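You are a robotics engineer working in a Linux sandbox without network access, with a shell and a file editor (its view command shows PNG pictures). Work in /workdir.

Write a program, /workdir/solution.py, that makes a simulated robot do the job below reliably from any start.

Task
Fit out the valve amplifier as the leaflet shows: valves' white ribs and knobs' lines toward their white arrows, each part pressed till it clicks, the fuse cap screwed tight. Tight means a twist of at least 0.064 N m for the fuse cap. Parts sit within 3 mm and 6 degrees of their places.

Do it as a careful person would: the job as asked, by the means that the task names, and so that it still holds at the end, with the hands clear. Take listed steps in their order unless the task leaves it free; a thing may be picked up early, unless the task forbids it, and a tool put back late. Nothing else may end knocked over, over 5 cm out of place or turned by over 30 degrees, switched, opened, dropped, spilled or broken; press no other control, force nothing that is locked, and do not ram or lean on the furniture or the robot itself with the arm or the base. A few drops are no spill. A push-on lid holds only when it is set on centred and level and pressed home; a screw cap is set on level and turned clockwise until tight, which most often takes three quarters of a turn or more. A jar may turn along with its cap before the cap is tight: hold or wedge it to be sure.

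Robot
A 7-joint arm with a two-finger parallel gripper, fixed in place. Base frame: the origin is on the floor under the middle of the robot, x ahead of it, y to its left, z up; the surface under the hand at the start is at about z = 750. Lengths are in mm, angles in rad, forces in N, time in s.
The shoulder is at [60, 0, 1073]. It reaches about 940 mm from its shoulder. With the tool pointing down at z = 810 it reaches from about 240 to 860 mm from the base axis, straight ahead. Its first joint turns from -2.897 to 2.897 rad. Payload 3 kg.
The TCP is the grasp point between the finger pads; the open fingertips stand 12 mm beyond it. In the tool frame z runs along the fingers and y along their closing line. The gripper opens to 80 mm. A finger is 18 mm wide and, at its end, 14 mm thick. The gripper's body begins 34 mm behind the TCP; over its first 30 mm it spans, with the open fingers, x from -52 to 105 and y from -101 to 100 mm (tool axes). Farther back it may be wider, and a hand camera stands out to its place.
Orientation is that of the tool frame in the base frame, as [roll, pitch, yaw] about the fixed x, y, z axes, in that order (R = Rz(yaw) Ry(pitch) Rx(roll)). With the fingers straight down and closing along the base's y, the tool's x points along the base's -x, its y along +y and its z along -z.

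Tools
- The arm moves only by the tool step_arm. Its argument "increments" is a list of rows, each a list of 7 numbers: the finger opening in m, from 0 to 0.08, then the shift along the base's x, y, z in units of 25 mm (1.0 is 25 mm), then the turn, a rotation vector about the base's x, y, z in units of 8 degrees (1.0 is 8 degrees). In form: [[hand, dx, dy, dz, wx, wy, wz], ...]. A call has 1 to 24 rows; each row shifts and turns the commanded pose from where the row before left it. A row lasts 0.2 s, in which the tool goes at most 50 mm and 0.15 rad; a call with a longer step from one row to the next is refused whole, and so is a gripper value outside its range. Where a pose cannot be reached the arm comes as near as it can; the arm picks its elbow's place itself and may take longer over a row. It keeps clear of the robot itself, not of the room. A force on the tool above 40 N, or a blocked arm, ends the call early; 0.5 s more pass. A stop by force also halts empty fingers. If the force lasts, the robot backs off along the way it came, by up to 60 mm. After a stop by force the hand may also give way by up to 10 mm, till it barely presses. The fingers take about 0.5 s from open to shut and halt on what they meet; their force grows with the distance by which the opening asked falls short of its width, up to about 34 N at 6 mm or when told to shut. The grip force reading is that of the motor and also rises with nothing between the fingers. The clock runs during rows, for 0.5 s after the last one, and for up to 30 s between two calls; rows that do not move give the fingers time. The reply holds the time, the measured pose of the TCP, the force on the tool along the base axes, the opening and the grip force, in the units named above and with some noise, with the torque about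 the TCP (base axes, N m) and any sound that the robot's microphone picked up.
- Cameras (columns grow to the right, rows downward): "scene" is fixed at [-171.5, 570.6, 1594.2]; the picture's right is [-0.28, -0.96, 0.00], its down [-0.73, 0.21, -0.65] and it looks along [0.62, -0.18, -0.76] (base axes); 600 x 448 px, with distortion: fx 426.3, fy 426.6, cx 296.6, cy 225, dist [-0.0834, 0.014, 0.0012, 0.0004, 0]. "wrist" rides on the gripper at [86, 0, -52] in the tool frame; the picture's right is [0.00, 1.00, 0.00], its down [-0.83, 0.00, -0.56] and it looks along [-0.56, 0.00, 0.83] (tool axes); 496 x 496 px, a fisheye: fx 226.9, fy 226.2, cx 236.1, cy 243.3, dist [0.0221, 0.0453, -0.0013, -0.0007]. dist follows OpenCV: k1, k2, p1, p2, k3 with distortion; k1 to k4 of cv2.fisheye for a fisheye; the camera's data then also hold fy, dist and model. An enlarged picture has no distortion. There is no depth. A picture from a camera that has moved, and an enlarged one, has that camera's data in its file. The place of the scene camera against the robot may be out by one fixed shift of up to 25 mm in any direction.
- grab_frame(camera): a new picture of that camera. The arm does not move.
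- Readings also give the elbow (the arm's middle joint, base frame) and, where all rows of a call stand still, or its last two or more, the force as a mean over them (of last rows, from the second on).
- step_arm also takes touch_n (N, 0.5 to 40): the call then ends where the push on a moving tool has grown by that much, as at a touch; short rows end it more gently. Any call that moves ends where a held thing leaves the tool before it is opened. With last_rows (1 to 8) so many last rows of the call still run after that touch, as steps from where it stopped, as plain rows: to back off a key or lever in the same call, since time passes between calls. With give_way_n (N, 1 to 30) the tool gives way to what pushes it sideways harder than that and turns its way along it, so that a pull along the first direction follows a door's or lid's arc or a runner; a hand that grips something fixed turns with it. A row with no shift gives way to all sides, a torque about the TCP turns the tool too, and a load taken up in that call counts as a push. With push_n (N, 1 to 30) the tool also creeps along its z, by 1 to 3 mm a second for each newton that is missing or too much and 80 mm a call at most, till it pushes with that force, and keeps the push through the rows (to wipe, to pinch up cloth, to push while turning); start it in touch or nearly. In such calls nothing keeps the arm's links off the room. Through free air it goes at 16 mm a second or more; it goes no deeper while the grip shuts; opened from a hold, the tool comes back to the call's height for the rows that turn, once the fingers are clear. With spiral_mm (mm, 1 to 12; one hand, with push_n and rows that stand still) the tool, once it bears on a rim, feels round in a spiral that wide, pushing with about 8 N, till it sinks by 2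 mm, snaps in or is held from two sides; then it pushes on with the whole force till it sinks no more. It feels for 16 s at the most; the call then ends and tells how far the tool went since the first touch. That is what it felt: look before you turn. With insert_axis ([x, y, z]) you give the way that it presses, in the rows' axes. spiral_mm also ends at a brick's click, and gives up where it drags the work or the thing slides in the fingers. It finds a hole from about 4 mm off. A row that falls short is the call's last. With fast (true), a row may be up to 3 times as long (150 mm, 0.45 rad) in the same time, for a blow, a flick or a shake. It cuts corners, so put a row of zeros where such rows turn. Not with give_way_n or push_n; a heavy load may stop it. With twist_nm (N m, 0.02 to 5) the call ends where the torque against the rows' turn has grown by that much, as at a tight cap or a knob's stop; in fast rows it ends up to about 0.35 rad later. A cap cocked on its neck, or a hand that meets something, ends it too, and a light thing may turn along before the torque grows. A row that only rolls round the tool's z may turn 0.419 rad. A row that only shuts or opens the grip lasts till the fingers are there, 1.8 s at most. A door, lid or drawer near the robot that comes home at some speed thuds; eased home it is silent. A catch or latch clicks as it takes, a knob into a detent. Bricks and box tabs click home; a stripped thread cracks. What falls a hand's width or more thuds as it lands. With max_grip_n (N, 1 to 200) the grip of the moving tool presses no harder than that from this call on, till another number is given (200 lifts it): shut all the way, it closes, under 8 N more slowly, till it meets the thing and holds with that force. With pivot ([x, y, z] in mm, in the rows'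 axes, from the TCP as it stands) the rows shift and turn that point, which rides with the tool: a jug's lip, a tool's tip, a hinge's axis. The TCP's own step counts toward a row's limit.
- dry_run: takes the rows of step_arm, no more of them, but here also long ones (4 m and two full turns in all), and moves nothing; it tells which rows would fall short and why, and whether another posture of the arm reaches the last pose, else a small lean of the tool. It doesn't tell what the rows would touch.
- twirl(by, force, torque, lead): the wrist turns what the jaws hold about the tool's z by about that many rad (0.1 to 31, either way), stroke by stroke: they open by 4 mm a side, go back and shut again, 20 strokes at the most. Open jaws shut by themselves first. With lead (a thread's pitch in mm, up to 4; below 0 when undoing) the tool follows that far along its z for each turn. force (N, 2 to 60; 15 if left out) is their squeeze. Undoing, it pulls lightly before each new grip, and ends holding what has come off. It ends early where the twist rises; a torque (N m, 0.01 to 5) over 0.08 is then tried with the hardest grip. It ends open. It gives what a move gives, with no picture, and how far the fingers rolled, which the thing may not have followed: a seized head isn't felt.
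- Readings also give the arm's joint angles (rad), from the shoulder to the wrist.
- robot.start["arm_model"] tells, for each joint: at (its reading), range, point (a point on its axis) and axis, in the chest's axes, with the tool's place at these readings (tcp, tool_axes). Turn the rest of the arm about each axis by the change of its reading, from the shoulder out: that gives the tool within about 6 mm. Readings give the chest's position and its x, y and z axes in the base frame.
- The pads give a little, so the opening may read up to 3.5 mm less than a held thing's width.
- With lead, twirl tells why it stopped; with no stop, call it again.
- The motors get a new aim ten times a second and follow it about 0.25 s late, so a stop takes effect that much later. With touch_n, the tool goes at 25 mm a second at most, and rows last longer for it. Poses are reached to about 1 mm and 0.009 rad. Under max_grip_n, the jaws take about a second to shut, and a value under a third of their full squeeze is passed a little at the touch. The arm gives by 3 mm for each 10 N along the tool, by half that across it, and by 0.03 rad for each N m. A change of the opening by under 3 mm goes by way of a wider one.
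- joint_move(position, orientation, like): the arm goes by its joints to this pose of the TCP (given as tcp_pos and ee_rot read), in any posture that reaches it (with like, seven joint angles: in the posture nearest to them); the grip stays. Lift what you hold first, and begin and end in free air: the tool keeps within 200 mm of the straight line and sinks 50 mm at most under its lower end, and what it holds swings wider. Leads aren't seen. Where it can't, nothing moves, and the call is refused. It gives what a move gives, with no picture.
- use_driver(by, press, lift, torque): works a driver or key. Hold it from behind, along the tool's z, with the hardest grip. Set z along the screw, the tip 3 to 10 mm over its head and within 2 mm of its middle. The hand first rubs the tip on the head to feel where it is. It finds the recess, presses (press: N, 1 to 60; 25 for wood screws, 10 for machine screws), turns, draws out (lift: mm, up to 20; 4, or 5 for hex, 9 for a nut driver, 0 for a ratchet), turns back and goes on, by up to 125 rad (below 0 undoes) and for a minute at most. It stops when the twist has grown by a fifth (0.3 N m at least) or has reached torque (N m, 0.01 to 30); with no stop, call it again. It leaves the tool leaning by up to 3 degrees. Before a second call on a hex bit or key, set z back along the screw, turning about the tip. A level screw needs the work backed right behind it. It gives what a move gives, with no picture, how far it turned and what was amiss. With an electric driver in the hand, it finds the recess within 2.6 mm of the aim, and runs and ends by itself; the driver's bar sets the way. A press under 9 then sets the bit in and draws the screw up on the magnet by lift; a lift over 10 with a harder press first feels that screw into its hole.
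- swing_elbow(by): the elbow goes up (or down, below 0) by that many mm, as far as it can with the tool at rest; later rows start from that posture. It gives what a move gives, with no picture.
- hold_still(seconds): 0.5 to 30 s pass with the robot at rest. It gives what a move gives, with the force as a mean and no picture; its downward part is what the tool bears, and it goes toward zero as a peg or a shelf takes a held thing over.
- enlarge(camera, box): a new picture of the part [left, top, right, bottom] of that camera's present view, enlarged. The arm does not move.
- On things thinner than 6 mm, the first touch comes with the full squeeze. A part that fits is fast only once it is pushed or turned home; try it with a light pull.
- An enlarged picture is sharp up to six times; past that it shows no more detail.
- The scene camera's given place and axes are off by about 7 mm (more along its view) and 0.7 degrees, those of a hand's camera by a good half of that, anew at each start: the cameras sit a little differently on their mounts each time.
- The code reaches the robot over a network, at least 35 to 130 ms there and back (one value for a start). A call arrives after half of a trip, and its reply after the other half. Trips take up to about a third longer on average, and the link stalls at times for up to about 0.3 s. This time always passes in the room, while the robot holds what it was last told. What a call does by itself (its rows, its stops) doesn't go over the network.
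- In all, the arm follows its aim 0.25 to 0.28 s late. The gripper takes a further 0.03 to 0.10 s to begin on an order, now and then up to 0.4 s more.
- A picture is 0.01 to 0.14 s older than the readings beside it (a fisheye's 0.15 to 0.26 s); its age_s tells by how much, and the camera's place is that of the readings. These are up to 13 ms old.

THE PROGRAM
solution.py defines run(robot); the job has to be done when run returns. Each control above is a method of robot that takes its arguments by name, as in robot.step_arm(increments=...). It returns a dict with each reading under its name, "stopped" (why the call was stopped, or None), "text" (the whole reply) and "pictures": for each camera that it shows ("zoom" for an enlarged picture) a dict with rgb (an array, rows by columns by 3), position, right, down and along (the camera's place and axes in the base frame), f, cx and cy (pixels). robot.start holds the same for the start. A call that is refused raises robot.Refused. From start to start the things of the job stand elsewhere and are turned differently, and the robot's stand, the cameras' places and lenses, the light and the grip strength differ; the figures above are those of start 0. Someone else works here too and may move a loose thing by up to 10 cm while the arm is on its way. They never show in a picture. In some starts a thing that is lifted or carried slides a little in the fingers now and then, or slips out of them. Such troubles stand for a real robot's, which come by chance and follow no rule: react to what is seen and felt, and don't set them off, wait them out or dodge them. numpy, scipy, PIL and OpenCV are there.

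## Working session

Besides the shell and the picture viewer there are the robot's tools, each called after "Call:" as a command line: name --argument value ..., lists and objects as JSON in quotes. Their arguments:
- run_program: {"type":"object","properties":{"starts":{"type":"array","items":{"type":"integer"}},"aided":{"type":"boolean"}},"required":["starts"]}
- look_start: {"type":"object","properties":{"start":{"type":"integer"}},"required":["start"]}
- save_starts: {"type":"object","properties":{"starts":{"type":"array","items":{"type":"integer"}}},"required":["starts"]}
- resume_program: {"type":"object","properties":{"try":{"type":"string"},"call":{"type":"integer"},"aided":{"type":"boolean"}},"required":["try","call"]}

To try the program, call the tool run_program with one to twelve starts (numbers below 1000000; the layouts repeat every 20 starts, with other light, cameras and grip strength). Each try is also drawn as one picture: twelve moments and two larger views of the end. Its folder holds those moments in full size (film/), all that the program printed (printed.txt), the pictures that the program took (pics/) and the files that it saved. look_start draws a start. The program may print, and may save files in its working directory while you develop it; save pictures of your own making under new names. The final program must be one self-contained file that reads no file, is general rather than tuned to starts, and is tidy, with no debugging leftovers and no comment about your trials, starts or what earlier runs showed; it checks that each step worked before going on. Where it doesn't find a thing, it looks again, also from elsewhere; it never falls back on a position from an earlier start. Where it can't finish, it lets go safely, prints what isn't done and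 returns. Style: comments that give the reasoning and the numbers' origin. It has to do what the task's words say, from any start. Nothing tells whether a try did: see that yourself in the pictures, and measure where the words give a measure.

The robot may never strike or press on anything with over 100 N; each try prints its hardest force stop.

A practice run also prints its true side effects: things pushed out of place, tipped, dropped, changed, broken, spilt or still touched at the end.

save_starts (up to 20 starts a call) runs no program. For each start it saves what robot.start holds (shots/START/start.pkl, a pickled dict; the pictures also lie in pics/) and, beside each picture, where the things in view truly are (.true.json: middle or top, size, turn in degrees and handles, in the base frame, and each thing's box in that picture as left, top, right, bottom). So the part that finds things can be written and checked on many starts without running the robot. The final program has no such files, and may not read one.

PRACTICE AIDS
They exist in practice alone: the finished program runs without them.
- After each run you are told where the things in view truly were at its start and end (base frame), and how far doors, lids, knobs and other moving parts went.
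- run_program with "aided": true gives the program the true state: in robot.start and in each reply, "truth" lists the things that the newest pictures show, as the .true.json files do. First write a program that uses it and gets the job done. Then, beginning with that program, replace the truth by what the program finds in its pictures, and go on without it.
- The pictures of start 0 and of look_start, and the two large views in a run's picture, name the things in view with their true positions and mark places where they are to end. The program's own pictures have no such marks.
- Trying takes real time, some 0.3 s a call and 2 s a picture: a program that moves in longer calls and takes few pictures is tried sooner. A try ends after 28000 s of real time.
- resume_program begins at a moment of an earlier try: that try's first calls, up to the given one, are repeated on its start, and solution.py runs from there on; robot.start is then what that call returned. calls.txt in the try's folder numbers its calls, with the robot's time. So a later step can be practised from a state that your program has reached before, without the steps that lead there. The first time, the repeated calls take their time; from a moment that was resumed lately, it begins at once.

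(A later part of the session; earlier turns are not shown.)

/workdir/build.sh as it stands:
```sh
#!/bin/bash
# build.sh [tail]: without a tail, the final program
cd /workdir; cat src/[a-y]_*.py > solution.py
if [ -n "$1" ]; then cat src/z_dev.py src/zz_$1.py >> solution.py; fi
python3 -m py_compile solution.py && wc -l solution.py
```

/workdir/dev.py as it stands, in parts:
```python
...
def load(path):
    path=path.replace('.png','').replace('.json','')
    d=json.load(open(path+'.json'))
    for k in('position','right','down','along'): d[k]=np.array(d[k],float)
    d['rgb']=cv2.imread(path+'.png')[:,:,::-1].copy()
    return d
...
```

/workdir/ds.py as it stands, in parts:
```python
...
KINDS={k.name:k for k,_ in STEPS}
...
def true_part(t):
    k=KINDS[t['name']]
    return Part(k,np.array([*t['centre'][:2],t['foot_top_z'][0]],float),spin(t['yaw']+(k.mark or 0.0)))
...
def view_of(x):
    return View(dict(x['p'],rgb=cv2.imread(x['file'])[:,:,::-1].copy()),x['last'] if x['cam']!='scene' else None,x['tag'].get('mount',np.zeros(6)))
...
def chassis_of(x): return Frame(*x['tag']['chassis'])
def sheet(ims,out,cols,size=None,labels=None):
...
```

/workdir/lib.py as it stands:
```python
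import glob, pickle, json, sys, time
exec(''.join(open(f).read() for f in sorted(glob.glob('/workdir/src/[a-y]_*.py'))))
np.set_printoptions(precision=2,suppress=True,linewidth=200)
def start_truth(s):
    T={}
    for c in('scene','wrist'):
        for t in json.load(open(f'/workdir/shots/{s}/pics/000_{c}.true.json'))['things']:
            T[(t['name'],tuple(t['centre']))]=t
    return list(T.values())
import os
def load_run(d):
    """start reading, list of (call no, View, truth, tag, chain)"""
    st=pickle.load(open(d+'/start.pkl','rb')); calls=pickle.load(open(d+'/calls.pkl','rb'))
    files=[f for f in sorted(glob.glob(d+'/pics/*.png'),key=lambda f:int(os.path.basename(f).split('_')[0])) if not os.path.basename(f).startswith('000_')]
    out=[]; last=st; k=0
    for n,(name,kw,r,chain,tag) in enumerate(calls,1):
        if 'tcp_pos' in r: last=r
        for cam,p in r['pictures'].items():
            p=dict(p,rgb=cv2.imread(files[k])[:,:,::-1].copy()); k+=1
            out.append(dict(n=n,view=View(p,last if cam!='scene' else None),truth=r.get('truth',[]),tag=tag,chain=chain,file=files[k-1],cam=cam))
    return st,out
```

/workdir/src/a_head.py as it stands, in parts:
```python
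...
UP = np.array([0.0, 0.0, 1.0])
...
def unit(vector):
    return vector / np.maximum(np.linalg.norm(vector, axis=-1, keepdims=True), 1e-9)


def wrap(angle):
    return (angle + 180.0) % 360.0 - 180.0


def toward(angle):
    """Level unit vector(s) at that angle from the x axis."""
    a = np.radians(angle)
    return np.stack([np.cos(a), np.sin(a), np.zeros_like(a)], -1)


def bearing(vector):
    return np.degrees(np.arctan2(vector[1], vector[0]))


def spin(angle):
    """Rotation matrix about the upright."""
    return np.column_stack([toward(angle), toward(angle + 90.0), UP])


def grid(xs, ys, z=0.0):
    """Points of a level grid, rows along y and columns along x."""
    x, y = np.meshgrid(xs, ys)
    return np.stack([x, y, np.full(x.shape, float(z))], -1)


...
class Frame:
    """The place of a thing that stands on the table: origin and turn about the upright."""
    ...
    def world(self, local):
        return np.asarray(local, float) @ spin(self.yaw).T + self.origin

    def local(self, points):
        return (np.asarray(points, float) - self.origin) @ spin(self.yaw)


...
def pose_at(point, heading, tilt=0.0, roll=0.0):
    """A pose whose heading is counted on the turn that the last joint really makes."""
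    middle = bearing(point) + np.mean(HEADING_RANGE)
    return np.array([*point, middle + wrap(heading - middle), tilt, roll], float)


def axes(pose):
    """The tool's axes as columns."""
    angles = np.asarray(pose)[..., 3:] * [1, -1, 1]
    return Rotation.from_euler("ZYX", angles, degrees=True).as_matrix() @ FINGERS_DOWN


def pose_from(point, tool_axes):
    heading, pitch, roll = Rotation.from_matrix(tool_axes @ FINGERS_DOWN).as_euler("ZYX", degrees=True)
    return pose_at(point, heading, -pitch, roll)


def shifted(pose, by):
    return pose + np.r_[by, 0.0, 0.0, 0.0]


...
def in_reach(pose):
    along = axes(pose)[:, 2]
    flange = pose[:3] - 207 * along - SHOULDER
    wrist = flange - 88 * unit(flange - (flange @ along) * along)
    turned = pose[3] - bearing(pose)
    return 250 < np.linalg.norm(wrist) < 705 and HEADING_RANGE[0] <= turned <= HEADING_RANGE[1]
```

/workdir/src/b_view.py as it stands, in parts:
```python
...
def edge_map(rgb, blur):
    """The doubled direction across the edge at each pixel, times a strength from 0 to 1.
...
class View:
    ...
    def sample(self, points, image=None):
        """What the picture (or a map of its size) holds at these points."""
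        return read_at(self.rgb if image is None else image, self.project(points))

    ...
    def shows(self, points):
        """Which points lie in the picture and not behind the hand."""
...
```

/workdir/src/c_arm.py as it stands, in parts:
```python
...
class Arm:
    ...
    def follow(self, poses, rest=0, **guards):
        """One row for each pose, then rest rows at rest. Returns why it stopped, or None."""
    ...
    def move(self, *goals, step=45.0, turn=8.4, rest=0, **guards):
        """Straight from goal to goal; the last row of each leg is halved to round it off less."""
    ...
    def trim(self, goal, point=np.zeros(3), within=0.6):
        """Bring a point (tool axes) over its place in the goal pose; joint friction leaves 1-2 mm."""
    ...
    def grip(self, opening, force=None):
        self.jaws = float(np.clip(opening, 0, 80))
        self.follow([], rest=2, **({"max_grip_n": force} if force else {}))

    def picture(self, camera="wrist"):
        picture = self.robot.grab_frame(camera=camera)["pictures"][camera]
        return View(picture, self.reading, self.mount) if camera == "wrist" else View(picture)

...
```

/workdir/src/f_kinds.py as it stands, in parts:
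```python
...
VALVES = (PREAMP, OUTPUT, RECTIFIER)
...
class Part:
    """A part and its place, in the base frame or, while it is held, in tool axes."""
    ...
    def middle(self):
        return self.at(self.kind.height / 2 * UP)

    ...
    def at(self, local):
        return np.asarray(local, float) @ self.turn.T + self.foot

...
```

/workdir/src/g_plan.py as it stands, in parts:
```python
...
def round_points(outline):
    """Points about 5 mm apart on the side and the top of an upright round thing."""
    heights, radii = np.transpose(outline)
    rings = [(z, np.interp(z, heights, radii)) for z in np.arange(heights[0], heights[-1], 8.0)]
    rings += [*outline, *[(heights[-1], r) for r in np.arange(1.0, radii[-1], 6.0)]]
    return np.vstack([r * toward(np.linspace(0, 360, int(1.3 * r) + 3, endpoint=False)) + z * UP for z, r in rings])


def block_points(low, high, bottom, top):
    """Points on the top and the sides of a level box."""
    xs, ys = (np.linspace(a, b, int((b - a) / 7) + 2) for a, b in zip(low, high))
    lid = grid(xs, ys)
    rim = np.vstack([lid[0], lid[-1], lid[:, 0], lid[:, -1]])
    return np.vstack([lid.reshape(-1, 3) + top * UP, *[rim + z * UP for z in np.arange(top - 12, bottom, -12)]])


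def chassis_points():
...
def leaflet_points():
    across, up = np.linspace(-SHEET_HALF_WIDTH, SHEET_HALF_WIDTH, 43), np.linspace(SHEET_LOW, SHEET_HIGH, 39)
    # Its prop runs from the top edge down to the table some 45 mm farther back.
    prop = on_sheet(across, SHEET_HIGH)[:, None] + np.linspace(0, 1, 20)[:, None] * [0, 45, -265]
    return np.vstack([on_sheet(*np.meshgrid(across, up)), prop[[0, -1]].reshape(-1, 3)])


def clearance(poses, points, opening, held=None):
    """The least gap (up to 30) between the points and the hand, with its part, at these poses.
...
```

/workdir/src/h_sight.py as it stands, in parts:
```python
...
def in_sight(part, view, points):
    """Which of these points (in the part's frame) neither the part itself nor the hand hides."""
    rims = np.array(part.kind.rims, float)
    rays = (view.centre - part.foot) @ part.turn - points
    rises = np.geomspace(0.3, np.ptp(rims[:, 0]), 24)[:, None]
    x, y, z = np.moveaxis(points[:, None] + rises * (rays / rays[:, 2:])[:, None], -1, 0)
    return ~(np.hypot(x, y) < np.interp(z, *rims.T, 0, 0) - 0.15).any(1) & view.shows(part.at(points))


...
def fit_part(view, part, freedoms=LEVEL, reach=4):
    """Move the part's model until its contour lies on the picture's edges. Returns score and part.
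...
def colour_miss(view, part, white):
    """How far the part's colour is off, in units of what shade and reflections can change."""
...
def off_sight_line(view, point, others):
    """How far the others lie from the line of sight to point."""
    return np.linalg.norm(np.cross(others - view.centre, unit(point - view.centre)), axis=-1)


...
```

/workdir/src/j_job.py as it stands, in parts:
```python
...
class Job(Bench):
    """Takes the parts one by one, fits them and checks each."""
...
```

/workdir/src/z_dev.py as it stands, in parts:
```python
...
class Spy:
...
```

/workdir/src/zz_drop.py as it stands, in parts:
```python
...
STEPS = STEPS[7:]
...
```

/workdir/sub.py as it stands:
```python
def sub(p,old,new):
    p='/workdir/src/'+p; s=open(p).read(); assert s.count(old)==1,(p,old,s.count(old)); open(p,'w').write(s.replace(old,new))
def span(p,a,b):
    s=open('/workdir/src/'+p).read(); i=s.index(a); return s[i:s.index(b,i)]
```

```bash
cd /workdir; cat > src/zz_pivot.py <<'E'
import traceback
def run(robot):
    spy = Spy(robot)
    try:
        r = robot.step_arm(increments=[[0.037,0,0,0,0,0,0]]*2); p = robot.grab_frame(camera='wrist')
        spy.start = dict(r, pictures=p['pictures'])
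        job = Job(spy); arm = job.arm
        job.chassis = Frame(np.array([561.05, 345.64, 750.]), -42.95); job.leaflet = Frame(np.array([269.83, 615.55, 750.]), -46.1)
        c = np.array([739., 119., 784.]); d = toward(-36.)
        def show(what):
            arm.picture()
            t = min((t for t in spy.truth if t['name'] == 'preamp valve'), key=lambda t: np.linalg.norm(np.array(t['centre']) - c))
            print(what, t['centre'], t['tilt'], t['yaw'], 'pose', arm.pose, arm.opening, arm.reading['gripper_force'])
        h = 58
        g = pose_at(c + (h - 34.5) * d + 2 * UP, -36)
        arm.jaws = 38
        arm.move(np.r_[arm.aim[:2], 940, arm.aim[3:]], shifted(g, 150 * UP), shifted(g, 30 * UP), rest=3); show('over')
        print(arm.move(g, step=10, rest=2, touch_n=5))
        arm.grip(0, 8); show('gripped')
        arm.move(shifted(g, 70 * UP), step=8, rest=3); show('lifted 8')
        for f in (4, 2, 1.5, 1):
            arm.grip(0, f); arm.follow([], rest=8); show(f'force {f}')
        arm.follow([], rest=20); show('later')
    except Exception: print(traceback.format_exc())
E
./build.sh pivot
```

```text
1635 solution.py
```

Call:
resume_program --try "034_start406" --call 213 --aided true

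```text
start 406: the program ran to its end; ended at 327 s after 23 calls; force stops 0; side effects: amp can0 on the floor; amp small0 is still touched; picture: runs/035_start406/film.png
truly, at the start (base frame, mm): amplifier chassis middle [561.0, 346.0, 805.0], turned -43.0 degrees; fuse middle [304.0, 432.0, 772.0], turned -45.0 degrees; rectifier valve middle [791.0, 166.0, 807.0], turned -22.0 degrees; output valve middle [747.0, 213.0, 801.0], turned -67.0 degrees; output valve middle [834.0, 119.0, 801.0], turned -12.0 degrees; preamp valve middle [744.0, 123.0, 790.0], turned -77.0 degrees; preamp valve middle [697.0, 79.0, 790.0], turned -32.0 degrees; valve shield middle [701.0, 170.0, 809.0], turned -47.0 degrees; capacitor middle [654.0, 126.0, 798.0], turned -47.0 degrees; valve shield middle [788.0, 76.0, 809.0], turned -47.0 degrees; capacitor middle [741.0, 33.0, 798.0], turned -47.0 degrees; pointer knob middle [249.0, 556.0, 766.0], turned -15.0 degrees; pointer knob middle [281.0, 525.0, 766.0], turned -70.0 degrees; pointer knob middle [312.0, 494.0, 766.0], turned -35.0 degrees; pointer knob middle [343.0, 464.0, 766.0], turned -90.0 degrees; lamp jewel middle [222.0, 513.0, 766.0], turned -45.0 degrees
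truly, at the end (base frame, mm): amplifier chassis middle [561.0, 346.0, 805.0], turned -43.0 degrees; rectifier valve middle [447.0, 404.0, 827.0], turned -128.0 degrees; output valve middle [747.0, 213.0, 801.0], turned -67.0 degrees; output valve middle [848.0, 259.0, 765.0], turned -92.0 degrees; preamp valve middle [740.0, 120.0, 855.0], turned 55.0 degrees; valve shield middle [652.0, 255.0, 843.0], turned -99.0 degrees; capacitor middle [866.0, -70.0, 17.0], turned -73.0 degrees; valve shield middle [605.0, 299.0, 843.0], turned -46.0 degrees; capacitor middle [573.0, 408.0, 832.0], turned -87.0 degrees; pointer knob middle [249.0, 556.0, 766.0], turned -15.0 degrees; pointer knob middle [281.0, 525.0, 766.0], turned -70.0 degrees; pointer knob middle [312.0, 494.0, 766.0], turned -35.0 degrees; pointer knob middle [343.0, 464.0, 766.0], turned -90.0 degrees; lamp jewel middle [222.0, 513.0, 766.0], turned -45.0 degrees; fuse cap middle [262.0, 473.0, 767.0], turned -45.0 degrees; valve stand middle [744.0, 123.0, 760.0], turned -47.0 degrees
over [739.0, 119.0, 784.0] 92 54.0 pose [759.1  104.5  814.7  -35.96  -0.29  -0.09] 37.3 0.1
None
gripped [739.0, 119.0, 784.0] 92 55.0 pose [758.1  105.2  784.8  -36.02  -0.29  -0.09] 26.4 6.8
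lifted 8 [740.0, 120.0, 855.0] 92 55.0 pose [758.7  106.5  855.8  -36.07  -0.29  -0.09] 26.4 7.7
force 4 [740.0, 120.0, 856.0] 92 55.0 pose [758.4  106.5  856.6  -36.07  -0.29  -0.09] 26.6 4.9
force 2 [740.0, 120.0, 856.0] 92 55.0 pose [758.4  106.5  856.5  -36.07  -0.29  -0.09] 26.8 2.8
force 1.5 [740.0, 120.0, 855.0] 92 55.0 pose [758.4  106.5  856.5  -36.07  -0.29  -0.09] 26.8 2.8
force 1 [740.0, 120.0, 855.0] 92 55.0 pose [758.4  106.5  856.5  -36.07  -0.29  -0.09] 26.8 2.7
later [740.0, 120.0, 855.0] 92 55.0 pose [758.4  106.5  856.5  -36.07  -0.29  -0.09] 26.8 2.5
```

```bash
cd /workdir; python3 - <<'E'
from sub import *
sub('zz_pivot.py',span('zz_pivot.py',"        h = 58","    except"),'''        arm.jaws = 38
        g = pose_at(c, -36)
        arm.move(np.r_[arm.aim[:2], 940, arm.aim[3:]], shifted(g, 150 * UP), shifted(g, 30 * UP), rest=3); show('over')
        for h in (72, 69, 66, 63):
            t = min((t for t in spy.truth if t['name'] == 'preamp valve'), key=lambda t: np.linalg.norm(np.array(t['centre']) - c))
            c = np.array(t['centre']); d = toward(t['yaw'] - 90.)
            g = pose_at(c + (h - 34.5) * d + 1 * UP, -36)
            arm.move(shifted(g, 30 * UP), rest=2); arm.trim(shifted(g, 30 * UP))
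            print(h, arm.move(g, step=10, rest=2, touch_n=5))
            arm.grip(0, 1); show('gripped')
            arm.move(shifted(g, 20 * UP), step=5, rest=5); show('lifted 20')
            arm.move(shifted(g, 0 * UP), step=5, rest=3, touch_n=3); arm.grip(38); show('down')
''')
E
./build.sh pivot
```

```text
1637 solution.py
```

Call:
resume_program --try "034_start406" --call 213 --aided true

```text
start 406: the program ran to its end; ended at 353 s after 45 calls; force stops 0; side effects: amp can0 on the floor; picture: runs/036_start406/film.png
truly, at the start (base frame, mm): amplifier chassis middle [561.0, 346.0, 805.0], turned -43.0 degrees; fuse middle [304.0, 432.0, 772.0], turned -45.0 degrees; rectifier valve middle [791.0, 166.0, 807.0], turned -22.0 degrees; output valve middle [747.0, 213.0, 801.0], turned -67.0 degrees; output valve middle [834.0, 119.0, 801.0], turned -12.0 degrees; preamp valve middle [744.0, 123.0, 790.0], turned -77.0 degrees; preamp valve middle [697.0, 79.0, 790.0], turned -32.0 degrees; valve shield middle [701.0, 170.0, 809.0], turned -47.0 degrees; capacitor middle [654.0, 126.0, 798.0], turned -47.0 degrees; valve shield middle [788.0, 76.0, 809.0], turned -47.0 degrees; capacitor middle [741.0, 33.0, 798.0], turned -47.0 degrees; pointer knob middle [249.0, 556.0, 766.0], turned -15.0 degrees; pointer knob middle [281.0, 525.0, 766.0], turned -70.0 degrees; pointer knob middle [312.0, 494.0, 766.0], turned -35.0 degrees; pointer knob middle [343.0, 464.0, 766.0], turned -90.0 degrees; lamp jewel middle [222.0, 513.0, 766.0], turned -45.0 degrees
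truly, at the end (base frame, mm): amplifier chassis middle [561.0, 346.0, 805.0], turned -43.0 degrees; rectifier valve middle [447.0, 404.0, 827.0], turned -128.0 degrees; output valve middle [747.0, 213.0, 801.0], turned -67.0 degrees; output valve middle [848.0, 259.0, 765.0], turned -92.0 degrees; preamp valve middle [740.0, 123.0, 784.0], turned 59.0 degrees; valve shield middle [652.0, 255.0, 843.0], turned -99.0 degrees; capacitor middle [866.0, -70.0, 17.0], turned -73.0 degrees; valve shield middle [605.0, 299.0, 843.0], turned -46.0 degrees; capacitor middle [573.0, 408.0, 832.0], turned -87.0 degrees; pointer knob middle [249.0, 556.0, 766.0], turned -15.0 degrees; pointer knob middle [281.0, 525.0, 766.0], turned -70.0 degrees; pointer knob middle [312.0, 494.0, 766.0], turned -35.0 degrees; pointer knob middle [343.0, 464.0, 766.0], turned -90.0 degrees; lamp jewel middle [222.0, 513.0, 766.0], turned -45.0 degrees; fuse cap middle [262.0, 473.0, 767.0], turned -45.0 degrees; valve stand middle [744.0, 123.0, 760.0], turned -47.0 degrees
over [739.0, 119.0, 784.0] 92 54.0 pose [739.6  118.4  812.9  -36.02  -0.11  -0.03] 37.3 0.0
72 None
gripped [740.0, 119.0, 784.0] 92 56.0 pose [769.4   97.9  785.8  -36.02  -0.11  -0.03] 25.2 3.3
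lifted 20 [739.0, 120.0, 804.0] 92 56.0 pose [769.    98.4  805.6  -36.02  -0.11  -0.03] 25.2 3.2
down [740.0, 120.0, 784.0] 92 56.0 pose [769.6   98.6  786.2  -36.02  -0.11  -0.03] 38.6 0.0
69 None
gripped [740.0, 120.0, 784.0] 92 57.0 pose [768.4   99.9  784.7  -36.02  -0.11  -0.03] 26.5 2.5
lifted 20 [739.0, 121.0, 804.0] 92 57.0 pose [767.3  100.9  804.6  -36.02  -0.11  -0.03] 26.5 2.7
down [739.0, 122.0, 784.0] 92 57.0 pose [767.8  102.   784.5  -36.02  -0.11   0.09] 38.2 0.0
66 None
gripped [739.0, 123.0, 784.0] 92 58.0 pose [766.1  103.9  784.1  -36.02  -0.11   0.09] 26.4 3.3
lifted 20 [741.0, 123.0, 804.0] 92 58.0 pose [767.7  104.1  804.4  -36.02  -0.11   0.09] 26.4 2.7
down [740.0, 122.0, 784.0] 92 58.0 pose [766.6  103.8  784.7  -36.02  -0.11   0.09] 38.6 0.0
63 None
gripped [740.0, 123.0, 784.0] 92 58.0 pose [763.1  106.9  785.4  -36.02  -0.11   0.09] 26.2 3.4
lifted 20 [740.0, 121.0, 803.0] 92 58.0 pose [763.1  105.6  804.4  -36.02  -0.11   0.09] 26.2 2.9
down [740.0, 123.0, 784.0] 92 59.0 pose [763.3  106.7  785.1  -36.02  -0.11   0.09] 38.5 0.0
```

```bash
cd /workdir; ./build.sh; cat > f4.py <<'E'
from ds import *
X=pickle.load(open('idx5.pkl','rb'))
N=[x for x in X if x['what']=='near']
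offs=[90,-90,-97,30,88,88,90,-97,-92,-90,0,-95,-137,-92,143,-170,85,-88,-90,-92,90,77,90,88]
seen=[];cases=[]
for x in N:
    key=(x['run'],tuple(x['tag']['spot']))
    if key in seen: continue
    seen.append(key)
    t=min(x['truth'],key=lambda t:np.linalg.norm(np.array(t['centre'])-x['tag']['spot']))
    k=KINDS[t['name']]; a=t['yaw']+offs[len(seen)-1]
    turn=Rotation.from_euler('ZY',[a,t['tilt']],degrees=True).as_matrix()
    cases.append(dict(run=x['run'],x=x,kind=k.name,foot=np.array(t['centre'])-turn[:,2]*k.height/2,turn=turn))
pickle.dump(cases,open('cases.pkl','wb'))
def scene(c):
    x=c['x'];k=KINDS[c['kind']]; ch=chassis_of(x); lf=Frame(*x['tag']['leaflet'])
    T=start_truth(int(c['run'][-3:])%20)
    n={'capacitor':7,'preamp valve':10,'rectifier valve':13,'output valve':14}[k.name]
    own=[chassis_points()]+[Part(kk,np.r_[p[:2],kk.sits]).at(round_points(kk.outline)) for kk,p in STEPS[:n]]
    pts=[ch.world(np.vstack(own)),lf.world(leaflet_points())]
    want=Counter(kk.name for kk,_ in STEPS[n+1:])
    for t in T:
        if want[t['name']]>0: want[t['name']]-=1; pts.append(true_part(t).at(round_points(KINDS[t['name']].outline)))
    caps=[t for t in T if t['name'] in('capacitor','valve shield')]
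    pre=[np.array(t['centre'][:2]) for t in T if t['name']=='preamp valve']
    mid=max(pre,key=lambda p:ch.local([*p,0])[1])
    tray=Frame(np.r_[mid,750],caps[0]['yaw'])
    pts.append(tray.world(block_points((-96,-96),(96,96),0,20)))
    return np.vstack(pts),ch,tray
if __name__=='__main__':
  for c in cases:
    k=KINDS[c['kind']]; part=Part(k,c['foot'],c['turn']); pts,ch,tray=scene(c)
    pts=np.vstack([pts,np.r_[part.middle[:2],750]+grid(np.arange(-180,181,6),np.arange(-180,181,6)).reshape(-1,3)])
    pts=pts[np.linalg.norm(pts-part.middle,axis=1)<260]
    res={}
    for tau in (45,55,65,75,90,105,120,-60,-70,-80,-90,-105,-120):
        best=(-1,)
        for phi in (0,-10,10,-20,20,-30,30):
            tool=part.turn@axes(np.array([0,0,0,phi+(0 if tau>0 else 180),tau,0.]))
            for h in np.r_[23,np.arange(42,k.height+1,10.),k.height-1]:
                for d in (3,8):
                    up=tool[:,2]-part.turn[:,2]*(tool[:,2]@part.turn[:,2])
                    pose=pose_from(part.at(h*UP)-d*unit(up),tool)
                    if not in_reach(pose): continue
                    w=2*np.interp(h,*np.transpose(k.outline))
                    best=max(best,(round(clearance([pose],pts,w+8),1),phi,int(h),d))
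        res[tau]=best
    print(c['run'][-3:],k.name[:6],ch.local(part.middle).round(),int(np.hypot(*part.middle[:2])),'top',int(wrap(bearing(part.turn[:,2])-bearing(part.middle))),{t:b for t,b in res.items() if b[0]>=3}, 'unreach' if max(res.values())[0]<0 else '')
E
python3 f4.py | sed 's/np.float64//g'
```

```text
1580 solution.py
400 rectif [-86.   9.  84.] 729 top 85 {75: (4.5, -10, 23, 8), 90: (5.0, -20, 23, 8), -90: (5.0, -20, 23, 8), -105: (6.0, -20, 23, 8)} 
400 output [  53. -119.   14.] 627 top 106 {} 
401 rectif [275. -62.  38.] 772 top 169 {45: (14.4, -10, 92, 8), 55: (18.3, -10, 92, 8), 65: (21.2, -10, 101, 8), 75: (22.1, -10, 102, 8), 90: (15.3, -20, 102, 8), 105: (4.8, -20, 102, 8), -60: (19.0, -10, 92, 8), -70: (24.3, -10, 101, 8), -80: (19.9, -20, 102, 8), -90: (15.3, -20, 102, 8), -105: (4.8, -20, 102, 8)} 
403 output [209.   1.  26.] 757 top -66 {-80: (4.6, 10, 72, 8)} 
403 output [343. -22.  35.] 804 top 143 {45: (4.7, -10, 23, 8), 55: (9.5, 0, 23, 8), 65: (16.6, 0, 23, 8), 75: (18.2, 0, 23, 8), 90: (22.4, 0, 23, 8), 105: (18.0, 0, 42, 8), 120: (5.6, -10, 89, 8), -60: (7.2, 0, 23, 8), -70: (17.2, 0, 23, 8), -80: (19.5, 0, 23, 8), -90: (22.4, 0, 23, 8), -105: (18.0, 0, 42, 8), -120: (5.6, -10, 89, 8)} 
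403 preamp [239. -86.  35.] 694 top 82 {} 
403 capaci [179. -58.  17.] 691 top 17 {} 
406 rectif [-123.  -35.   77.] 602 top 92 {45: (25.8, -30, 102, 8), 55: (30.0, -30, 102, 3), 65: (30.0, -30, 102, 8), 75: (25.2, -20, 102, 8), 90: (20.1, -20, 102, 8), 105: (14.2, -10, 102, 8), -60: (19.6, -20, 102, 8), -70: (27.7, -30, 102, 8), -80: (25.8, -20, 102, 8), -90: (20.1, -20, 102, 8), -105: (16.5, -10, 102, 8), -120: (7.0, -10, 102, 8)} 
406 output [269. 132.  15.] 886 top 159 {55: (4.5, 10, 23, 8), 65: (16.7, 0, 23, 8), 75: (17.2, 0, 52, 8), 90: (17.9, 0, 89, 8), -70: (5.3, -10, 42, 8), -80: (7.5, -10, 52, 8)} 
406 preamp [285. -45.  34.] 748 top -45 {} 
408 rectif [101.  16. 106.] 723 top -151 {} 
408 preamp [ 317. -128.   35.] 705 top -65 {45: (3.7, 0, 68, 8), 120: (10.2, 0, 23, 8), -120: (10.2, 0, 23, 8)} 
411 output [409.  27.  29.] 871 top -61 {105: (8.2, 20, 62, 8), 120: (16.5, 10, 23, 8), -105: (8.2, 20, 62, 8), -120: (16.5, 10, 23, 8)} 
411 preamp [ 61. -38.  68.] 665 top 109 {} 
412 rectif [263.   2.  44.] 777 top 126 {75: (5.6, -30, 52, 8), -70: (4.0, -30, 52, 8), -80: (9.3, -20, 52, 8), -90: (11.9, -20, 52, 8), -105: (8.8, -10, 72, 8)} 
412 output [195.  11.  48.] 748 top 104 {75: (5.2, 20, 82, 8), -70: (4.4, 20, 72, 8)} 
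412 preamp [258. -38.  35.] 742 top 96 {} 
417 rectif [201. -70.  18.] 715 top -157 {-60: (10.6, 20, 101, 8), -70: (11.1, 20, 102, 8), -80: (13.3, 20, 102, 8), -90: (6.4, 20, 102, 8)} 
417 output [-60. -42.  68.] 675 top -89 {} 
417 preamp [185.   1.  14.] 773 top 175 {} 
417 capaci [ 150. -165.   17.] 607 top 27 {75: (3.0, -10, 23, 8), 90: (9.3, -10, 23, 8), 105: (13.8, 0, 23, 8), 120: (10.9, 0, 23, 8)} 
419 rectif [177.  92.  18.] 805 top -145 {} 
419 output [ -8. 224.  15.] 886 top -8 {120: (10.6, 0, 62, 8), -105: (18.7, 0, 23, 8), -120: (16.1, 0, 23, 8)} 
419 preamp [176. -68.  15.] 659 top -157 {-70: (4.4, 0, 68, 8), -80: (5.9, -10, 68, 8), -90: (5.7, -10, 68, 8)} <sys>:0: UserWarning: Gimbal lock detected. Setting third angle to zero since it is not possible to uniquely determine all angles.
```

```bash
cd /workdir; python3 - <<'E'
from sub import *
sub('h_sight.py','''    rays = (view.centre - part.foot) @ part.turn - points
    rises = np.geomspace(0.3, np.ptp(rims[:, 0]), 24)[:, None]
    x, y, z = np.moveaxis(points[:, None] + rises * (rays / rays[:, 2:])[:, None], -1, 0)
''','''    rays = unit((view.centre - part.foot) @ part.turn - points)
    steps = np.geomspace(0.35, 1.2 * np.ptp(rims[:, 0]), 24)[:, None]
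    x, y, z = np.moveaxis(points[:, None] + steps * rays[:, None], -1, 0)
''')
E
cat > fall.py <<'E'
from ds import *

def lying(kind, middle, angle):
    """A valve on its side with its top toward angle. From the side its glass shows as edges too."""
    turn = Rotation.from_euler("ZY", [angle, 90], degrees=True).as_matrix()
    shape = replace(kind, rims=(*kind.rims[:2], *kind.outline[4:-2], *kind.rims[2:]))
    return Part(shape, middle - kind.height / 2 * turn[:, 2], turn)

def template(kind, span):
    # contour of a level valve seen from straight above
    pts=[];nrm=[]
    shape=lying(kind,np.zeros(3),0).kind
    H,R=np.transpose(shape.rims)
    for h in np.arange(15,H[-1],1.0):
        r=np.interp(h,H,R)
        w=2.0 if h<32 else 1.0
        for s in(-1,1): pts.append((h-kind.height/2,s*r,-w))
    for h,r in (kind.rims[0],kind.rims[1],(kind.height,10)):
        for y in np.arange(-r,r,1.0): pts.append((h-kind.height/2,y,2.0 if h<40 else 1.0))
    return np.array(pts)

def lying_peaks(view, kind, spot, half, white, count=12):
    span = np.arange(-half, half, 1.0)
    points = spot + grid(span, span)
    top = view.sample(points)
    edges = edge_map(top, 1.5) * view.shows(points)[..., None]
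    T = template(kind, span)
    scores = []
    angles = np.arange(0, 360, 6.0)
    for a in angles:
        xy = np.rint(T[:, :2] @ spin(a)[:2, :2].T).astype(int) + 56
        k = np.zeros((113, 113), np.float32); np.add.at(k, (xy[:, 1], xy[:, 0]), T[:, 2] / np.abs(T[:, 2]).sum())
        scores.append(cv2.filter2D(edges @ toward(2 * a)[:2].astype(np.float32), -1, k, borderType=cv2.BORDER_CONSTANT))
    S = np.array(scores)
    i, r, c = np.nonzero((S == ndimage.maximum_filter(S, (7, 15, 15), mode=('wrap', 'nearest', 'nearest'))) & (S > 0.1))
    order = np.argsort(-S[i, r, c])[:count]
    return [(S[i[k], r[k], c[k]], lying(kind, points[r[k], c[k]], angles[i[k]])) for k in order]

def across(view, part):
    sight = unit(part.middle - view.centre); side = unit(np.cross(sight, part.turn[:, 2]))
    return np.array([[*side, 0, 0, 0], [*np.cross(side, sight), 0, 0, 0], [0, 0, 0, *1.5 * sight]])
def depth(view, part):
    sight = unit(part.middle - view.centre); side = unit(np.cross(sight, part.turn[:, 2]))
    return np.array([[*sight, 0, 0, 0], [0, 0, 0, *side]])
E
cat > f5.py <<'E'
from fall import *
X=pickle.load(open('idx5.pkl','rb')); cases=pickle.load(open('cases.pkl','rb'))
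for x in X:
    if x['what']!='search': continue
    v=view_of(x); spot=np.r_[x['tag']['spot'][:2],778.]; white=x['tag']['white']; t0=time.time()
    for kind in VALVES:
        true=[Part(kind,c['foot'],c['turn']) for c in cases if c['run']==x['run'] and c['kind']==kind.name]
        true=[p for p in true if v.shows(np.array([p.foot,p.top])).all() and np.abs(p.middle-spot)[:2].max()<140]
        out=[]
        for s,p in lying_peaks(v,kind,spot,150,white,25):
            m=colour_miss(v,p,white)
            if m>3: continue
            sc,q=fit_part(v,p,across(v,p),2); m=colour_miss(v,q,white)
            hit=any(off_sight_line(v,q.middle,t.middle)<12 and q.turn[:,2]@t.turn[:,2]>.8 for t in true)
            out.append((round(float(sc-.1*m),2),round(float(s),2),round(sc,2),round(float(m),1),'HIT' if hit else ''))
        out.sort(reverse=True)
        if true or (out and out[0][0]>.2): print(x['run'][-3:],x['n'],kind.name[:4],len(true),out[:3], [o for o in out[3:] if o[-1]][:1])
print(time.time()-t0)
E
python3 f5.py
```

```text
400 188 outp 1 [(0.26, 0.42, 0.32, 0.6, 'HIT'), (0.25, 0.29, 0.31, 0.6, ''), (0.14, 0.27, 0.17, 0.4, '')] []
400 191 outp 1 [(0.25, 0.32, 0.29, 0.4, 'HIT'), (0.19, 0.29, 0.34, 1.5, ''), (0.15, 0.31, 0.22, 0.6, '')] []
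400 198 prea 0 [(0.25, 0.39, 0.36, 1.1, ''), (0.2, 0.38, 0.3, 0.9, ''), (0.17, 0.31, 0.27, 1.0, '')] []
400 198 outp 0 [(0.21, 0.36, 0.34, 1.2, ''), (0.2, 0.35, 0.3, 0.9, ''), (0.19, 0.3, 0.37, 1.8, '')] []
401 141 prea 0 [(0.21, 0.29, 0.28, 0.7, ''), (0.2, 0.29, 0.3, 0.9, ''), (0.11, 0.28, 0.27, 1.6, '')] []
401 141 outp 0 [(0.22, 0.31, 0.25, 0.3, ''), (0.19, 0.32, 0.31, 1.2, ''), (0.16, 0.29, 0.27, 1.1, '')] []
401 141 rect 1 [(0.1, 0.27, 0.22, 1.2, ''), (0.04, 0.27, 0.2, 1.5, ''), (0.03, 0.26, 0.24, 2.1, '')] [(0.02, 0.3, 0.14, 1.3, 'HIT')]
401 144 prea 0 [(0.34, 0.26, 0.38, 0.4, ''), (0.25, 0.23, 0.32, 0.8, ''), (0.19, 0.23, 0.28, 0.9, '')] []
401 144 outp 0 [(0.26, 0.23, 0.38, 1.2, ''), (0.23, 0.26, 0.29, 0.6, ''), (0.13, 0.27, 0.26, 1.4, '')] []
401 150 outp 0 [(0.23, 0.25, 0.27, 0.4, ''), (0.22, 0.36, 0.35, 1.3, ''), (0.1, 0.25, 0.19, 1.0, '')] []
401 153 prea 0 [(0.22, 0.28, 0.36, 1.5, ''), (0.2, 0.25, 0.34, 1.5, ''), (0.18, 0.27, 0.33, 1.5, '')] []
401 153 outp 0 [(0.21, 0.26, 0.25, 0.4, ''), (0.21, 0.26, 0.24, 0.4, ''), (0.19, 0.31, 0.24, 0.5, '')] []
401 156 prea 0 [(0.26, 0.33, 0.36, 1.0, ''), (0.25, 0.34, 0.38, 1.3, ''), (0.25, 0.32, 0.34, 1.0, '')] []
401 156 outp 0 [(0.24, 0.4, 0.4, 1.6, ''), (0.19, 0.39, 0.3, 1.1, ''), (0.18, 0.34, 0.35, 1.6, '')] []
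403 185 prea 1 [(0.2, 0.27, 0.27, 0.6, ''), (0.17, 0.3, 0.21, 0.5, ''), (0.16, 0.32, 0.22, 0.6, '')] []
403 185 outp 2 [(0.25, 0.36, 0.32, 0.7, ''), (0.24, 0.44, 0.36, 1.2, ''), (0.17, 0.37, 0.22, 0.5, 'HIT')] [(0.15, 0.27, 0.24, 0.9, 'HIT')]
403 189 outp 1 [(0.18, 0.24, 0.24, 0.6, 'HIT'), (0.11, 0.29, 0.21, 1.0, ''), (0.11, 0.26, 0.2, 0.9, '')] []
403 192 prea 1 [(0.11, 0.23, 0.22, 1.2, ''), (0.11, 0.22, 0.17, 0.6, ''), (0.1, 0.28, 0.22, 1.1, '')] []
403 199 prea 0 [(0.21, 0.45, 0.24, 0.3, ''), (0.2, 0.32, 0.33, 1.3, ''), (0.2, 0.32, 0.23, 0.3, '')] []
403 199 outp 1 [(0.21, 0.36, 0.31, 1.0, ''), (0.19, 0.5, 0.31, 1.2, ''), (0.11, 0.3, 0.28, 1.8, '')] [(0.09, 0.27, 0.2, 1.1, 'HIT')]
403 202 prea 0 [(0.23, 0.3, 0.36, 1.3, ''), (0.22, 0.31, 0.34, 1.2, ''), (0.1, 0.26, 0.21, 1.1, '')] []
403 205 prea 0 [(0.24, 0.33, 0.33, 0.9, ''), (0.23, 0.27, 0.34, 1.1, ''), (0.18, 0.35, 0.26, 0.8, '')] []
403 205 outp 0 [(0.23, 0.32, 0.28, 0.6, ''), (0.19, 0.27, 0.24, 0.5, ''), (0.18, 0.31, 0.25, 0.7, '')] []
405 211 prea 0 [(0.21, 0.35, 0.31, 1.0, ''), (0.1, 0.37, 0.31, 2.1, ''), (0.1, 0.26, 0.2, 1.0, '')] []
405 211 outp 0 [(0.21, 0.36, 0.37, 1.6, ''), (0.2, 0.29, 0.26, 0.5, ''), (0.2, 0.26, 0.26, 0.6, '')] []
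406 171 prea 1 [(0.2, 0.4, 0.32, 1.2, 'HIT'), (0.17, 0.28, 0.24, 0.7, ''), (0.16, 0.3, 0.25, 0.9, '')] []
406 174 prea 1 [(0.19, 0.24, 0.26, 0.7, ''), (0.18, 0.24, 0.23, 0.5, ''), (0.14, 0.26, 0.19, 0.4, '')] []
406 174 outp 1 [(0.2, 0.38, 0.23, 0.3, 'HIT'), (0.14, 0.27, 0.2, 0.6, ''), (0.12, 0.3, 0.17, 0.6, '')] []
406 190 prea 0 [(0.25, 0.29, 0.35, 1.0, ''), (0.15, 0.28, 0.25, 1.0, ''), (0.14, 0.28, 0.23, 0.9, '')] []
406 190 outp 0 [(0.24, 0.26, 0.3, 0.6, ''), (0.23, 0.35, 0.37, 1.3, ''), (0.22, 0.33, 0.41, 1.9, '')] []
408 181 prea 1 [(0.26, 0.4, 0.38, 1.1, 'HIT'), (0.16, 0.25, 0.24, 0.8, ''), (0.15, 0.26, 0.21, 0.6, '')] []
408 187 prea 1 [(0.19, 0.45, 0.3, 1.1, 'HIT'), (0.07, 0.34, 0.22, 1.4, ''), (0.05, 0.22, 0.16, 1.2, '')] []
408 193 rect 1 [(0.06, 0.27, 0.21, 1.5, ''), (0.01, 0.25, 0.13, 1.1, ''), (-0.03, 0.24, 0.1, 1.3, '')] []
408 196 rect 1 [(0.07, 0.26, 0.34, 2.7, ''), (-0.0, 0.26, 0.26, 2.6, ''), (-0.0, 0.25, 0.16, 1.7, '')] []
408 199 prea 0 [(0.25, 0.3, 0.39, 1.5, ''), (0.19, 0.38, 0.33, 1.4, ''), (0.18, 0.32, 0.37, 1.9, '')] []
408 199 outp 0 [(0.23, 0.27, 0.29, 0.6, ''), (0.2, 0.36, 0.35, 1.5, ''), (0.19, 0.31, 0.25, 0.6, '')] []
411 172 outp 1 [(0.26, 0.29, 0.28, 0.2, 'HIT'), (0.17, 0.25, 0.19, 0.2, 'HIT'), (0.16, 0.26, 0.21, 0.5, '')] []
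411 184 prea 1 [(0.13, 0.27, 0.25, 1.2, ''), (0.1, 0.28, 0.14, 0.4, ''), (0.08, 0.27, 0.25, 1.7, '')] []
411 190 prea 0 [(0.26, 0.38, 0.38, 1.2, ''), (0.19, 0.29, 0.31, 1.2, ''), (0.14, 0.29, 0.26, 1.2, '')] []
411 190 outp 0 [(0.25, 0.43, 0.35, 1.0, ''), (0.18, 0.35, 0.37, 1.9, ''), (0.15, 0.29, 0.34, 1.9, '')] []
412 238 prea 1 [(0.21, 0.3, 0.26, 0.4, ''), (0.14, 0.33, 0.26, 1.2, 'HIT'), (0.14, 0.26, 0.19, 0.5, '')] []
412 238 outp 1 [(0.24, 0.29, 0.29, 0.5, 'HIT'), (0.12, 0.25, 0.17, 0.6, ''), (0.09, 0.3, 0.23, 1.3, '')] []
412 238 rect 1 [(0.09, 0.4, 0.17, 0.7, 'HIT'), (0.07, 0.24, 0.26, 1.9, ''), (0.04, 0.33, 0.12, 0.8, '')] []
412 241 rect 1 [(0.1, 0.39, 0.17, 0.7, 'HIT'), (0.06, 0.23, 0.13, 0.8, ''), (0.02, 0.37, 0.11, 0.9, '')] []
412 250 outp 1 [(0.19, 0.31, 0.25, 0.5, 'HIT'), (0.19, 0.3, 0.24, 0.6, ''), (0.16, 0.28, 0.21, 0.5, '')] [(0.09, 0.31, 0.23, 1.4, 'HIT')]
412 256 prea 0 [(0.24, 0.43, 0.35, 1.1, ''), (0.23, 0.3, 0.32, 0.9, ''), (0.21, 0.33, 0.32, 1.0, '')] []
412 256 outp 0 [(0.26, 0.35, 0.33, 0.7, ''), (0.21, 0.35, 0.36, 1.5, ''), (0.2, 0.34, 0.27, 0.7, '')] []
417 189 prea 1 [(0.17, 0.28, 0.19, 0.2, ''), (0.15, 0.29, 0.23, 0.8, ''), (0.13, 0.29, 0.26, 1.3, 'HIT')] []
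417 189 rect 1 [(0.09, 0.44, 0.19, 1.0, 'HIT'), (0.08, 0.32, 0.18, 1.0, ''), (-0.01, 0.3, 0.2, 2.1, '')] []
417 195 prea 0 [(0.21, 0.28, 0.28, 0.7, ''), (0.08, 0.22, 0.16, 0.8, ''), (0.07, 0.22, 0.18, 1.1, '')] []
417 198 outp 0 [(0.26, 0.32, 0.32, 0.6, ''), (0.22, 0.23, 0.32, 1.0, ''), (0.19, 0.32, 0.26, 0.7, '')] []
417 201 prea 1 [(0.15, 0.3, 0.21, 0.6, ''), (0.14, 0.29, 0.29, 1.5, ''), (0.12, 0.28, 0.18, 0.6, '')] []
417 201 outp 0 [(0.27, 0.31, 0.33, 0.6, ''), (0.12, 0.29, 0.19, 0.8, ''), (0.11, 0.27, 0.25, 1.3, '')] []
417 205 prea 0 [(0.21, 0.27, 0.36, 1.4, ''), (0.16, 0.26, 0.3, 1.4, ''), (0.11, 0.31, 0.19, 0.8, '')] []
417 205 outp 0 [(0.22, 0.27, 0.25, 0.3, ''), (0.18, 0.3, 0.23, 0.5, ''), (0.17, 0.29, 0.37, 2.0, '')] []
419 185 prea 1 [(0.16, 0.28, 0.2, 0.4, ''), (0.13, 0.32, 0.25, 1.2, 'HIT'), (0.12, 0.26, 0.2, 0.8, '')] []
419 189 rect 1 [(0.22, 0.32, 0.26, 0.4, 'HIT'), (0.11, 0.28, 0.31, 2.0, ''), (0.07, 0.26, 0.15, 0.8, '')] []
419 192 prea 0 [(0.3, 0.23, 0.41, 1.0, ''), (0.2, 0.26, 0.33, 1.3, ''), (0.13, 0.21, 0.24, 1.2, '')] []
419 192 outp 0 [(0.25, 0.24, 0.29, 0.5, ''), (0.21, 0.21, 0.26, 0.5, ''), (0.18, 0.34, 0.27, 0.9, '')] []
419 198 prea 1 [(0.14, 0.33, 0.29, 1.5, ''), (0.14, 0.31, 0.22, 0.7, ''), (0.1, 0.3, 0.18, 0.8, '')] []
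419 201 outp 1 [(0.21, 0.29, 0.25, 0.4, ''), (0.17, 0.33, 0.29, 1.2, 'HIT'), (0.14, 0.27, 0.17, 0.3, '')] [(0.07, 0.33, 0.24, 1.7, 'HIT')]
419 201 rect 1 [(0.13, 0.33, 0.25, 1.3, ''), (0.07, 0.27, 0.2, 1.3, ''), (0.03, 0.25, 0.15, 1.2, '')] []
419 204 prea 0 [(0.22, 0.35, 0.29, 0.8, ''), (0.21, 0.27, 0.31, 1.0, ''), (0.16, 0.27, 0.27, 1.1, '')] []
419 204 outp 0 [(0.24, 0.3, 0.3, 0.6, ''), (0.18, 0.3, 0.23, 0.6, ''), (0.18, 0.29, 0.24, 0.5, '')] []
2.2726778984069824
```

```bash
cd /workdir; cat > f6.py <<'E'
from fall import *
X=pickle.load(open('idx5.pkl','rb')); cases=pickle.load(open('cases.pkl','rb'))
ims={k.name:[] for k in VALVES}
for c in cases:
    kind=KINDS[c['kind']]
    if kind not in VALVES or abs(c['turn'][2,2])>.9: continue
    p=Part(lying(kind,np.zeros(3),0).kind,c['foot'],c['turn'])
    V=[view_of(x) for x in X if x['what']=='near' and x['run']==c['run'] and np.allclose(x['tag']['spot'],c['x']['tag']['spot'])]
    v=V[0]
    s,q=fit_part(v,p,across(v,p),3)
    F=across(v,q); side=F[0,:3]; ax=q.turn[:,2]
    P=q.foot+np.arange(-8,110,.4)[None,:,None]*ax+np.arange(-26,26,.4)[:,None,None]*side
    im=v.sample(P)/c['x']['tag']['white']*330
    for h in range(0,110,10): im[:6,int((h+8)/.4)]=(0,255,0)
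    ims[kind.name].append(im); print(c['run'],kind.name,len(V),round(s,2),(q.middle-p.middle).round(1))
A=[i for k in ims for i in ims[k]]
sheet(A,'pics/f6.png',5)
E
python3 f6.py
```

```text
034_start400 rectifier valve 2 0.4 [ 1.7 -0.   0.7]
034_start400 output valve 3 0.35 [ 1.4 -0.7  0.1]
034_start401 rectifier valve 3 0.23 [0.3 1.  0.1]
034_start403 output valve 3 0.4 [1.  0.4 0.1]
034_start403 output valve 3 0.3 [0.1 0.2 0.1]
034_start403 preamp valve 3 0.42 [ 0.6 -0.5  0. ]
034_start406 rectifier valve 3 0.32 [-0.3 -0.4 -0.1]
034_start406 output valve 1 0.4 [-0.5 -0.6 -0.5]
034_start406 preamp valve 3 0.4 [0.1 0.  0. ]
034_start408 preamp valve 3 0.44 [0.3 0.1 0. ]
034_start411 output valve 2 0.19 [1.1 2.  1.4]
034_start411 preamp valve 3 0.43 [ 0.1 -1.  -0.1]
034_start412 rectifier valve 3 0.19 [1.1 2.5 0.3]
034_start412 output valve 3 0.36 [-0.7  0.1 -0. ]
034_start412 preamp valve 3 0.37 [0. 0. 0.]
034_start417 rectifier valve 3 0.32 [0.5 0.7 0.2]
034_start417 output valve 3 0.39 [-0.4  1.3  0.1]
034_start417 preamp valve 2 0.43 [-0.1  0.3  0. ]
034_start419 rectifier valve 3 0.41 [-0.5 -1.1 -0.7]
034_start419 output valve 2 0.37 [-1.1  0.1 -0.5]
034_start419 preamp valve 3 0.33 [-1.5  1.3 -0. ]
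```

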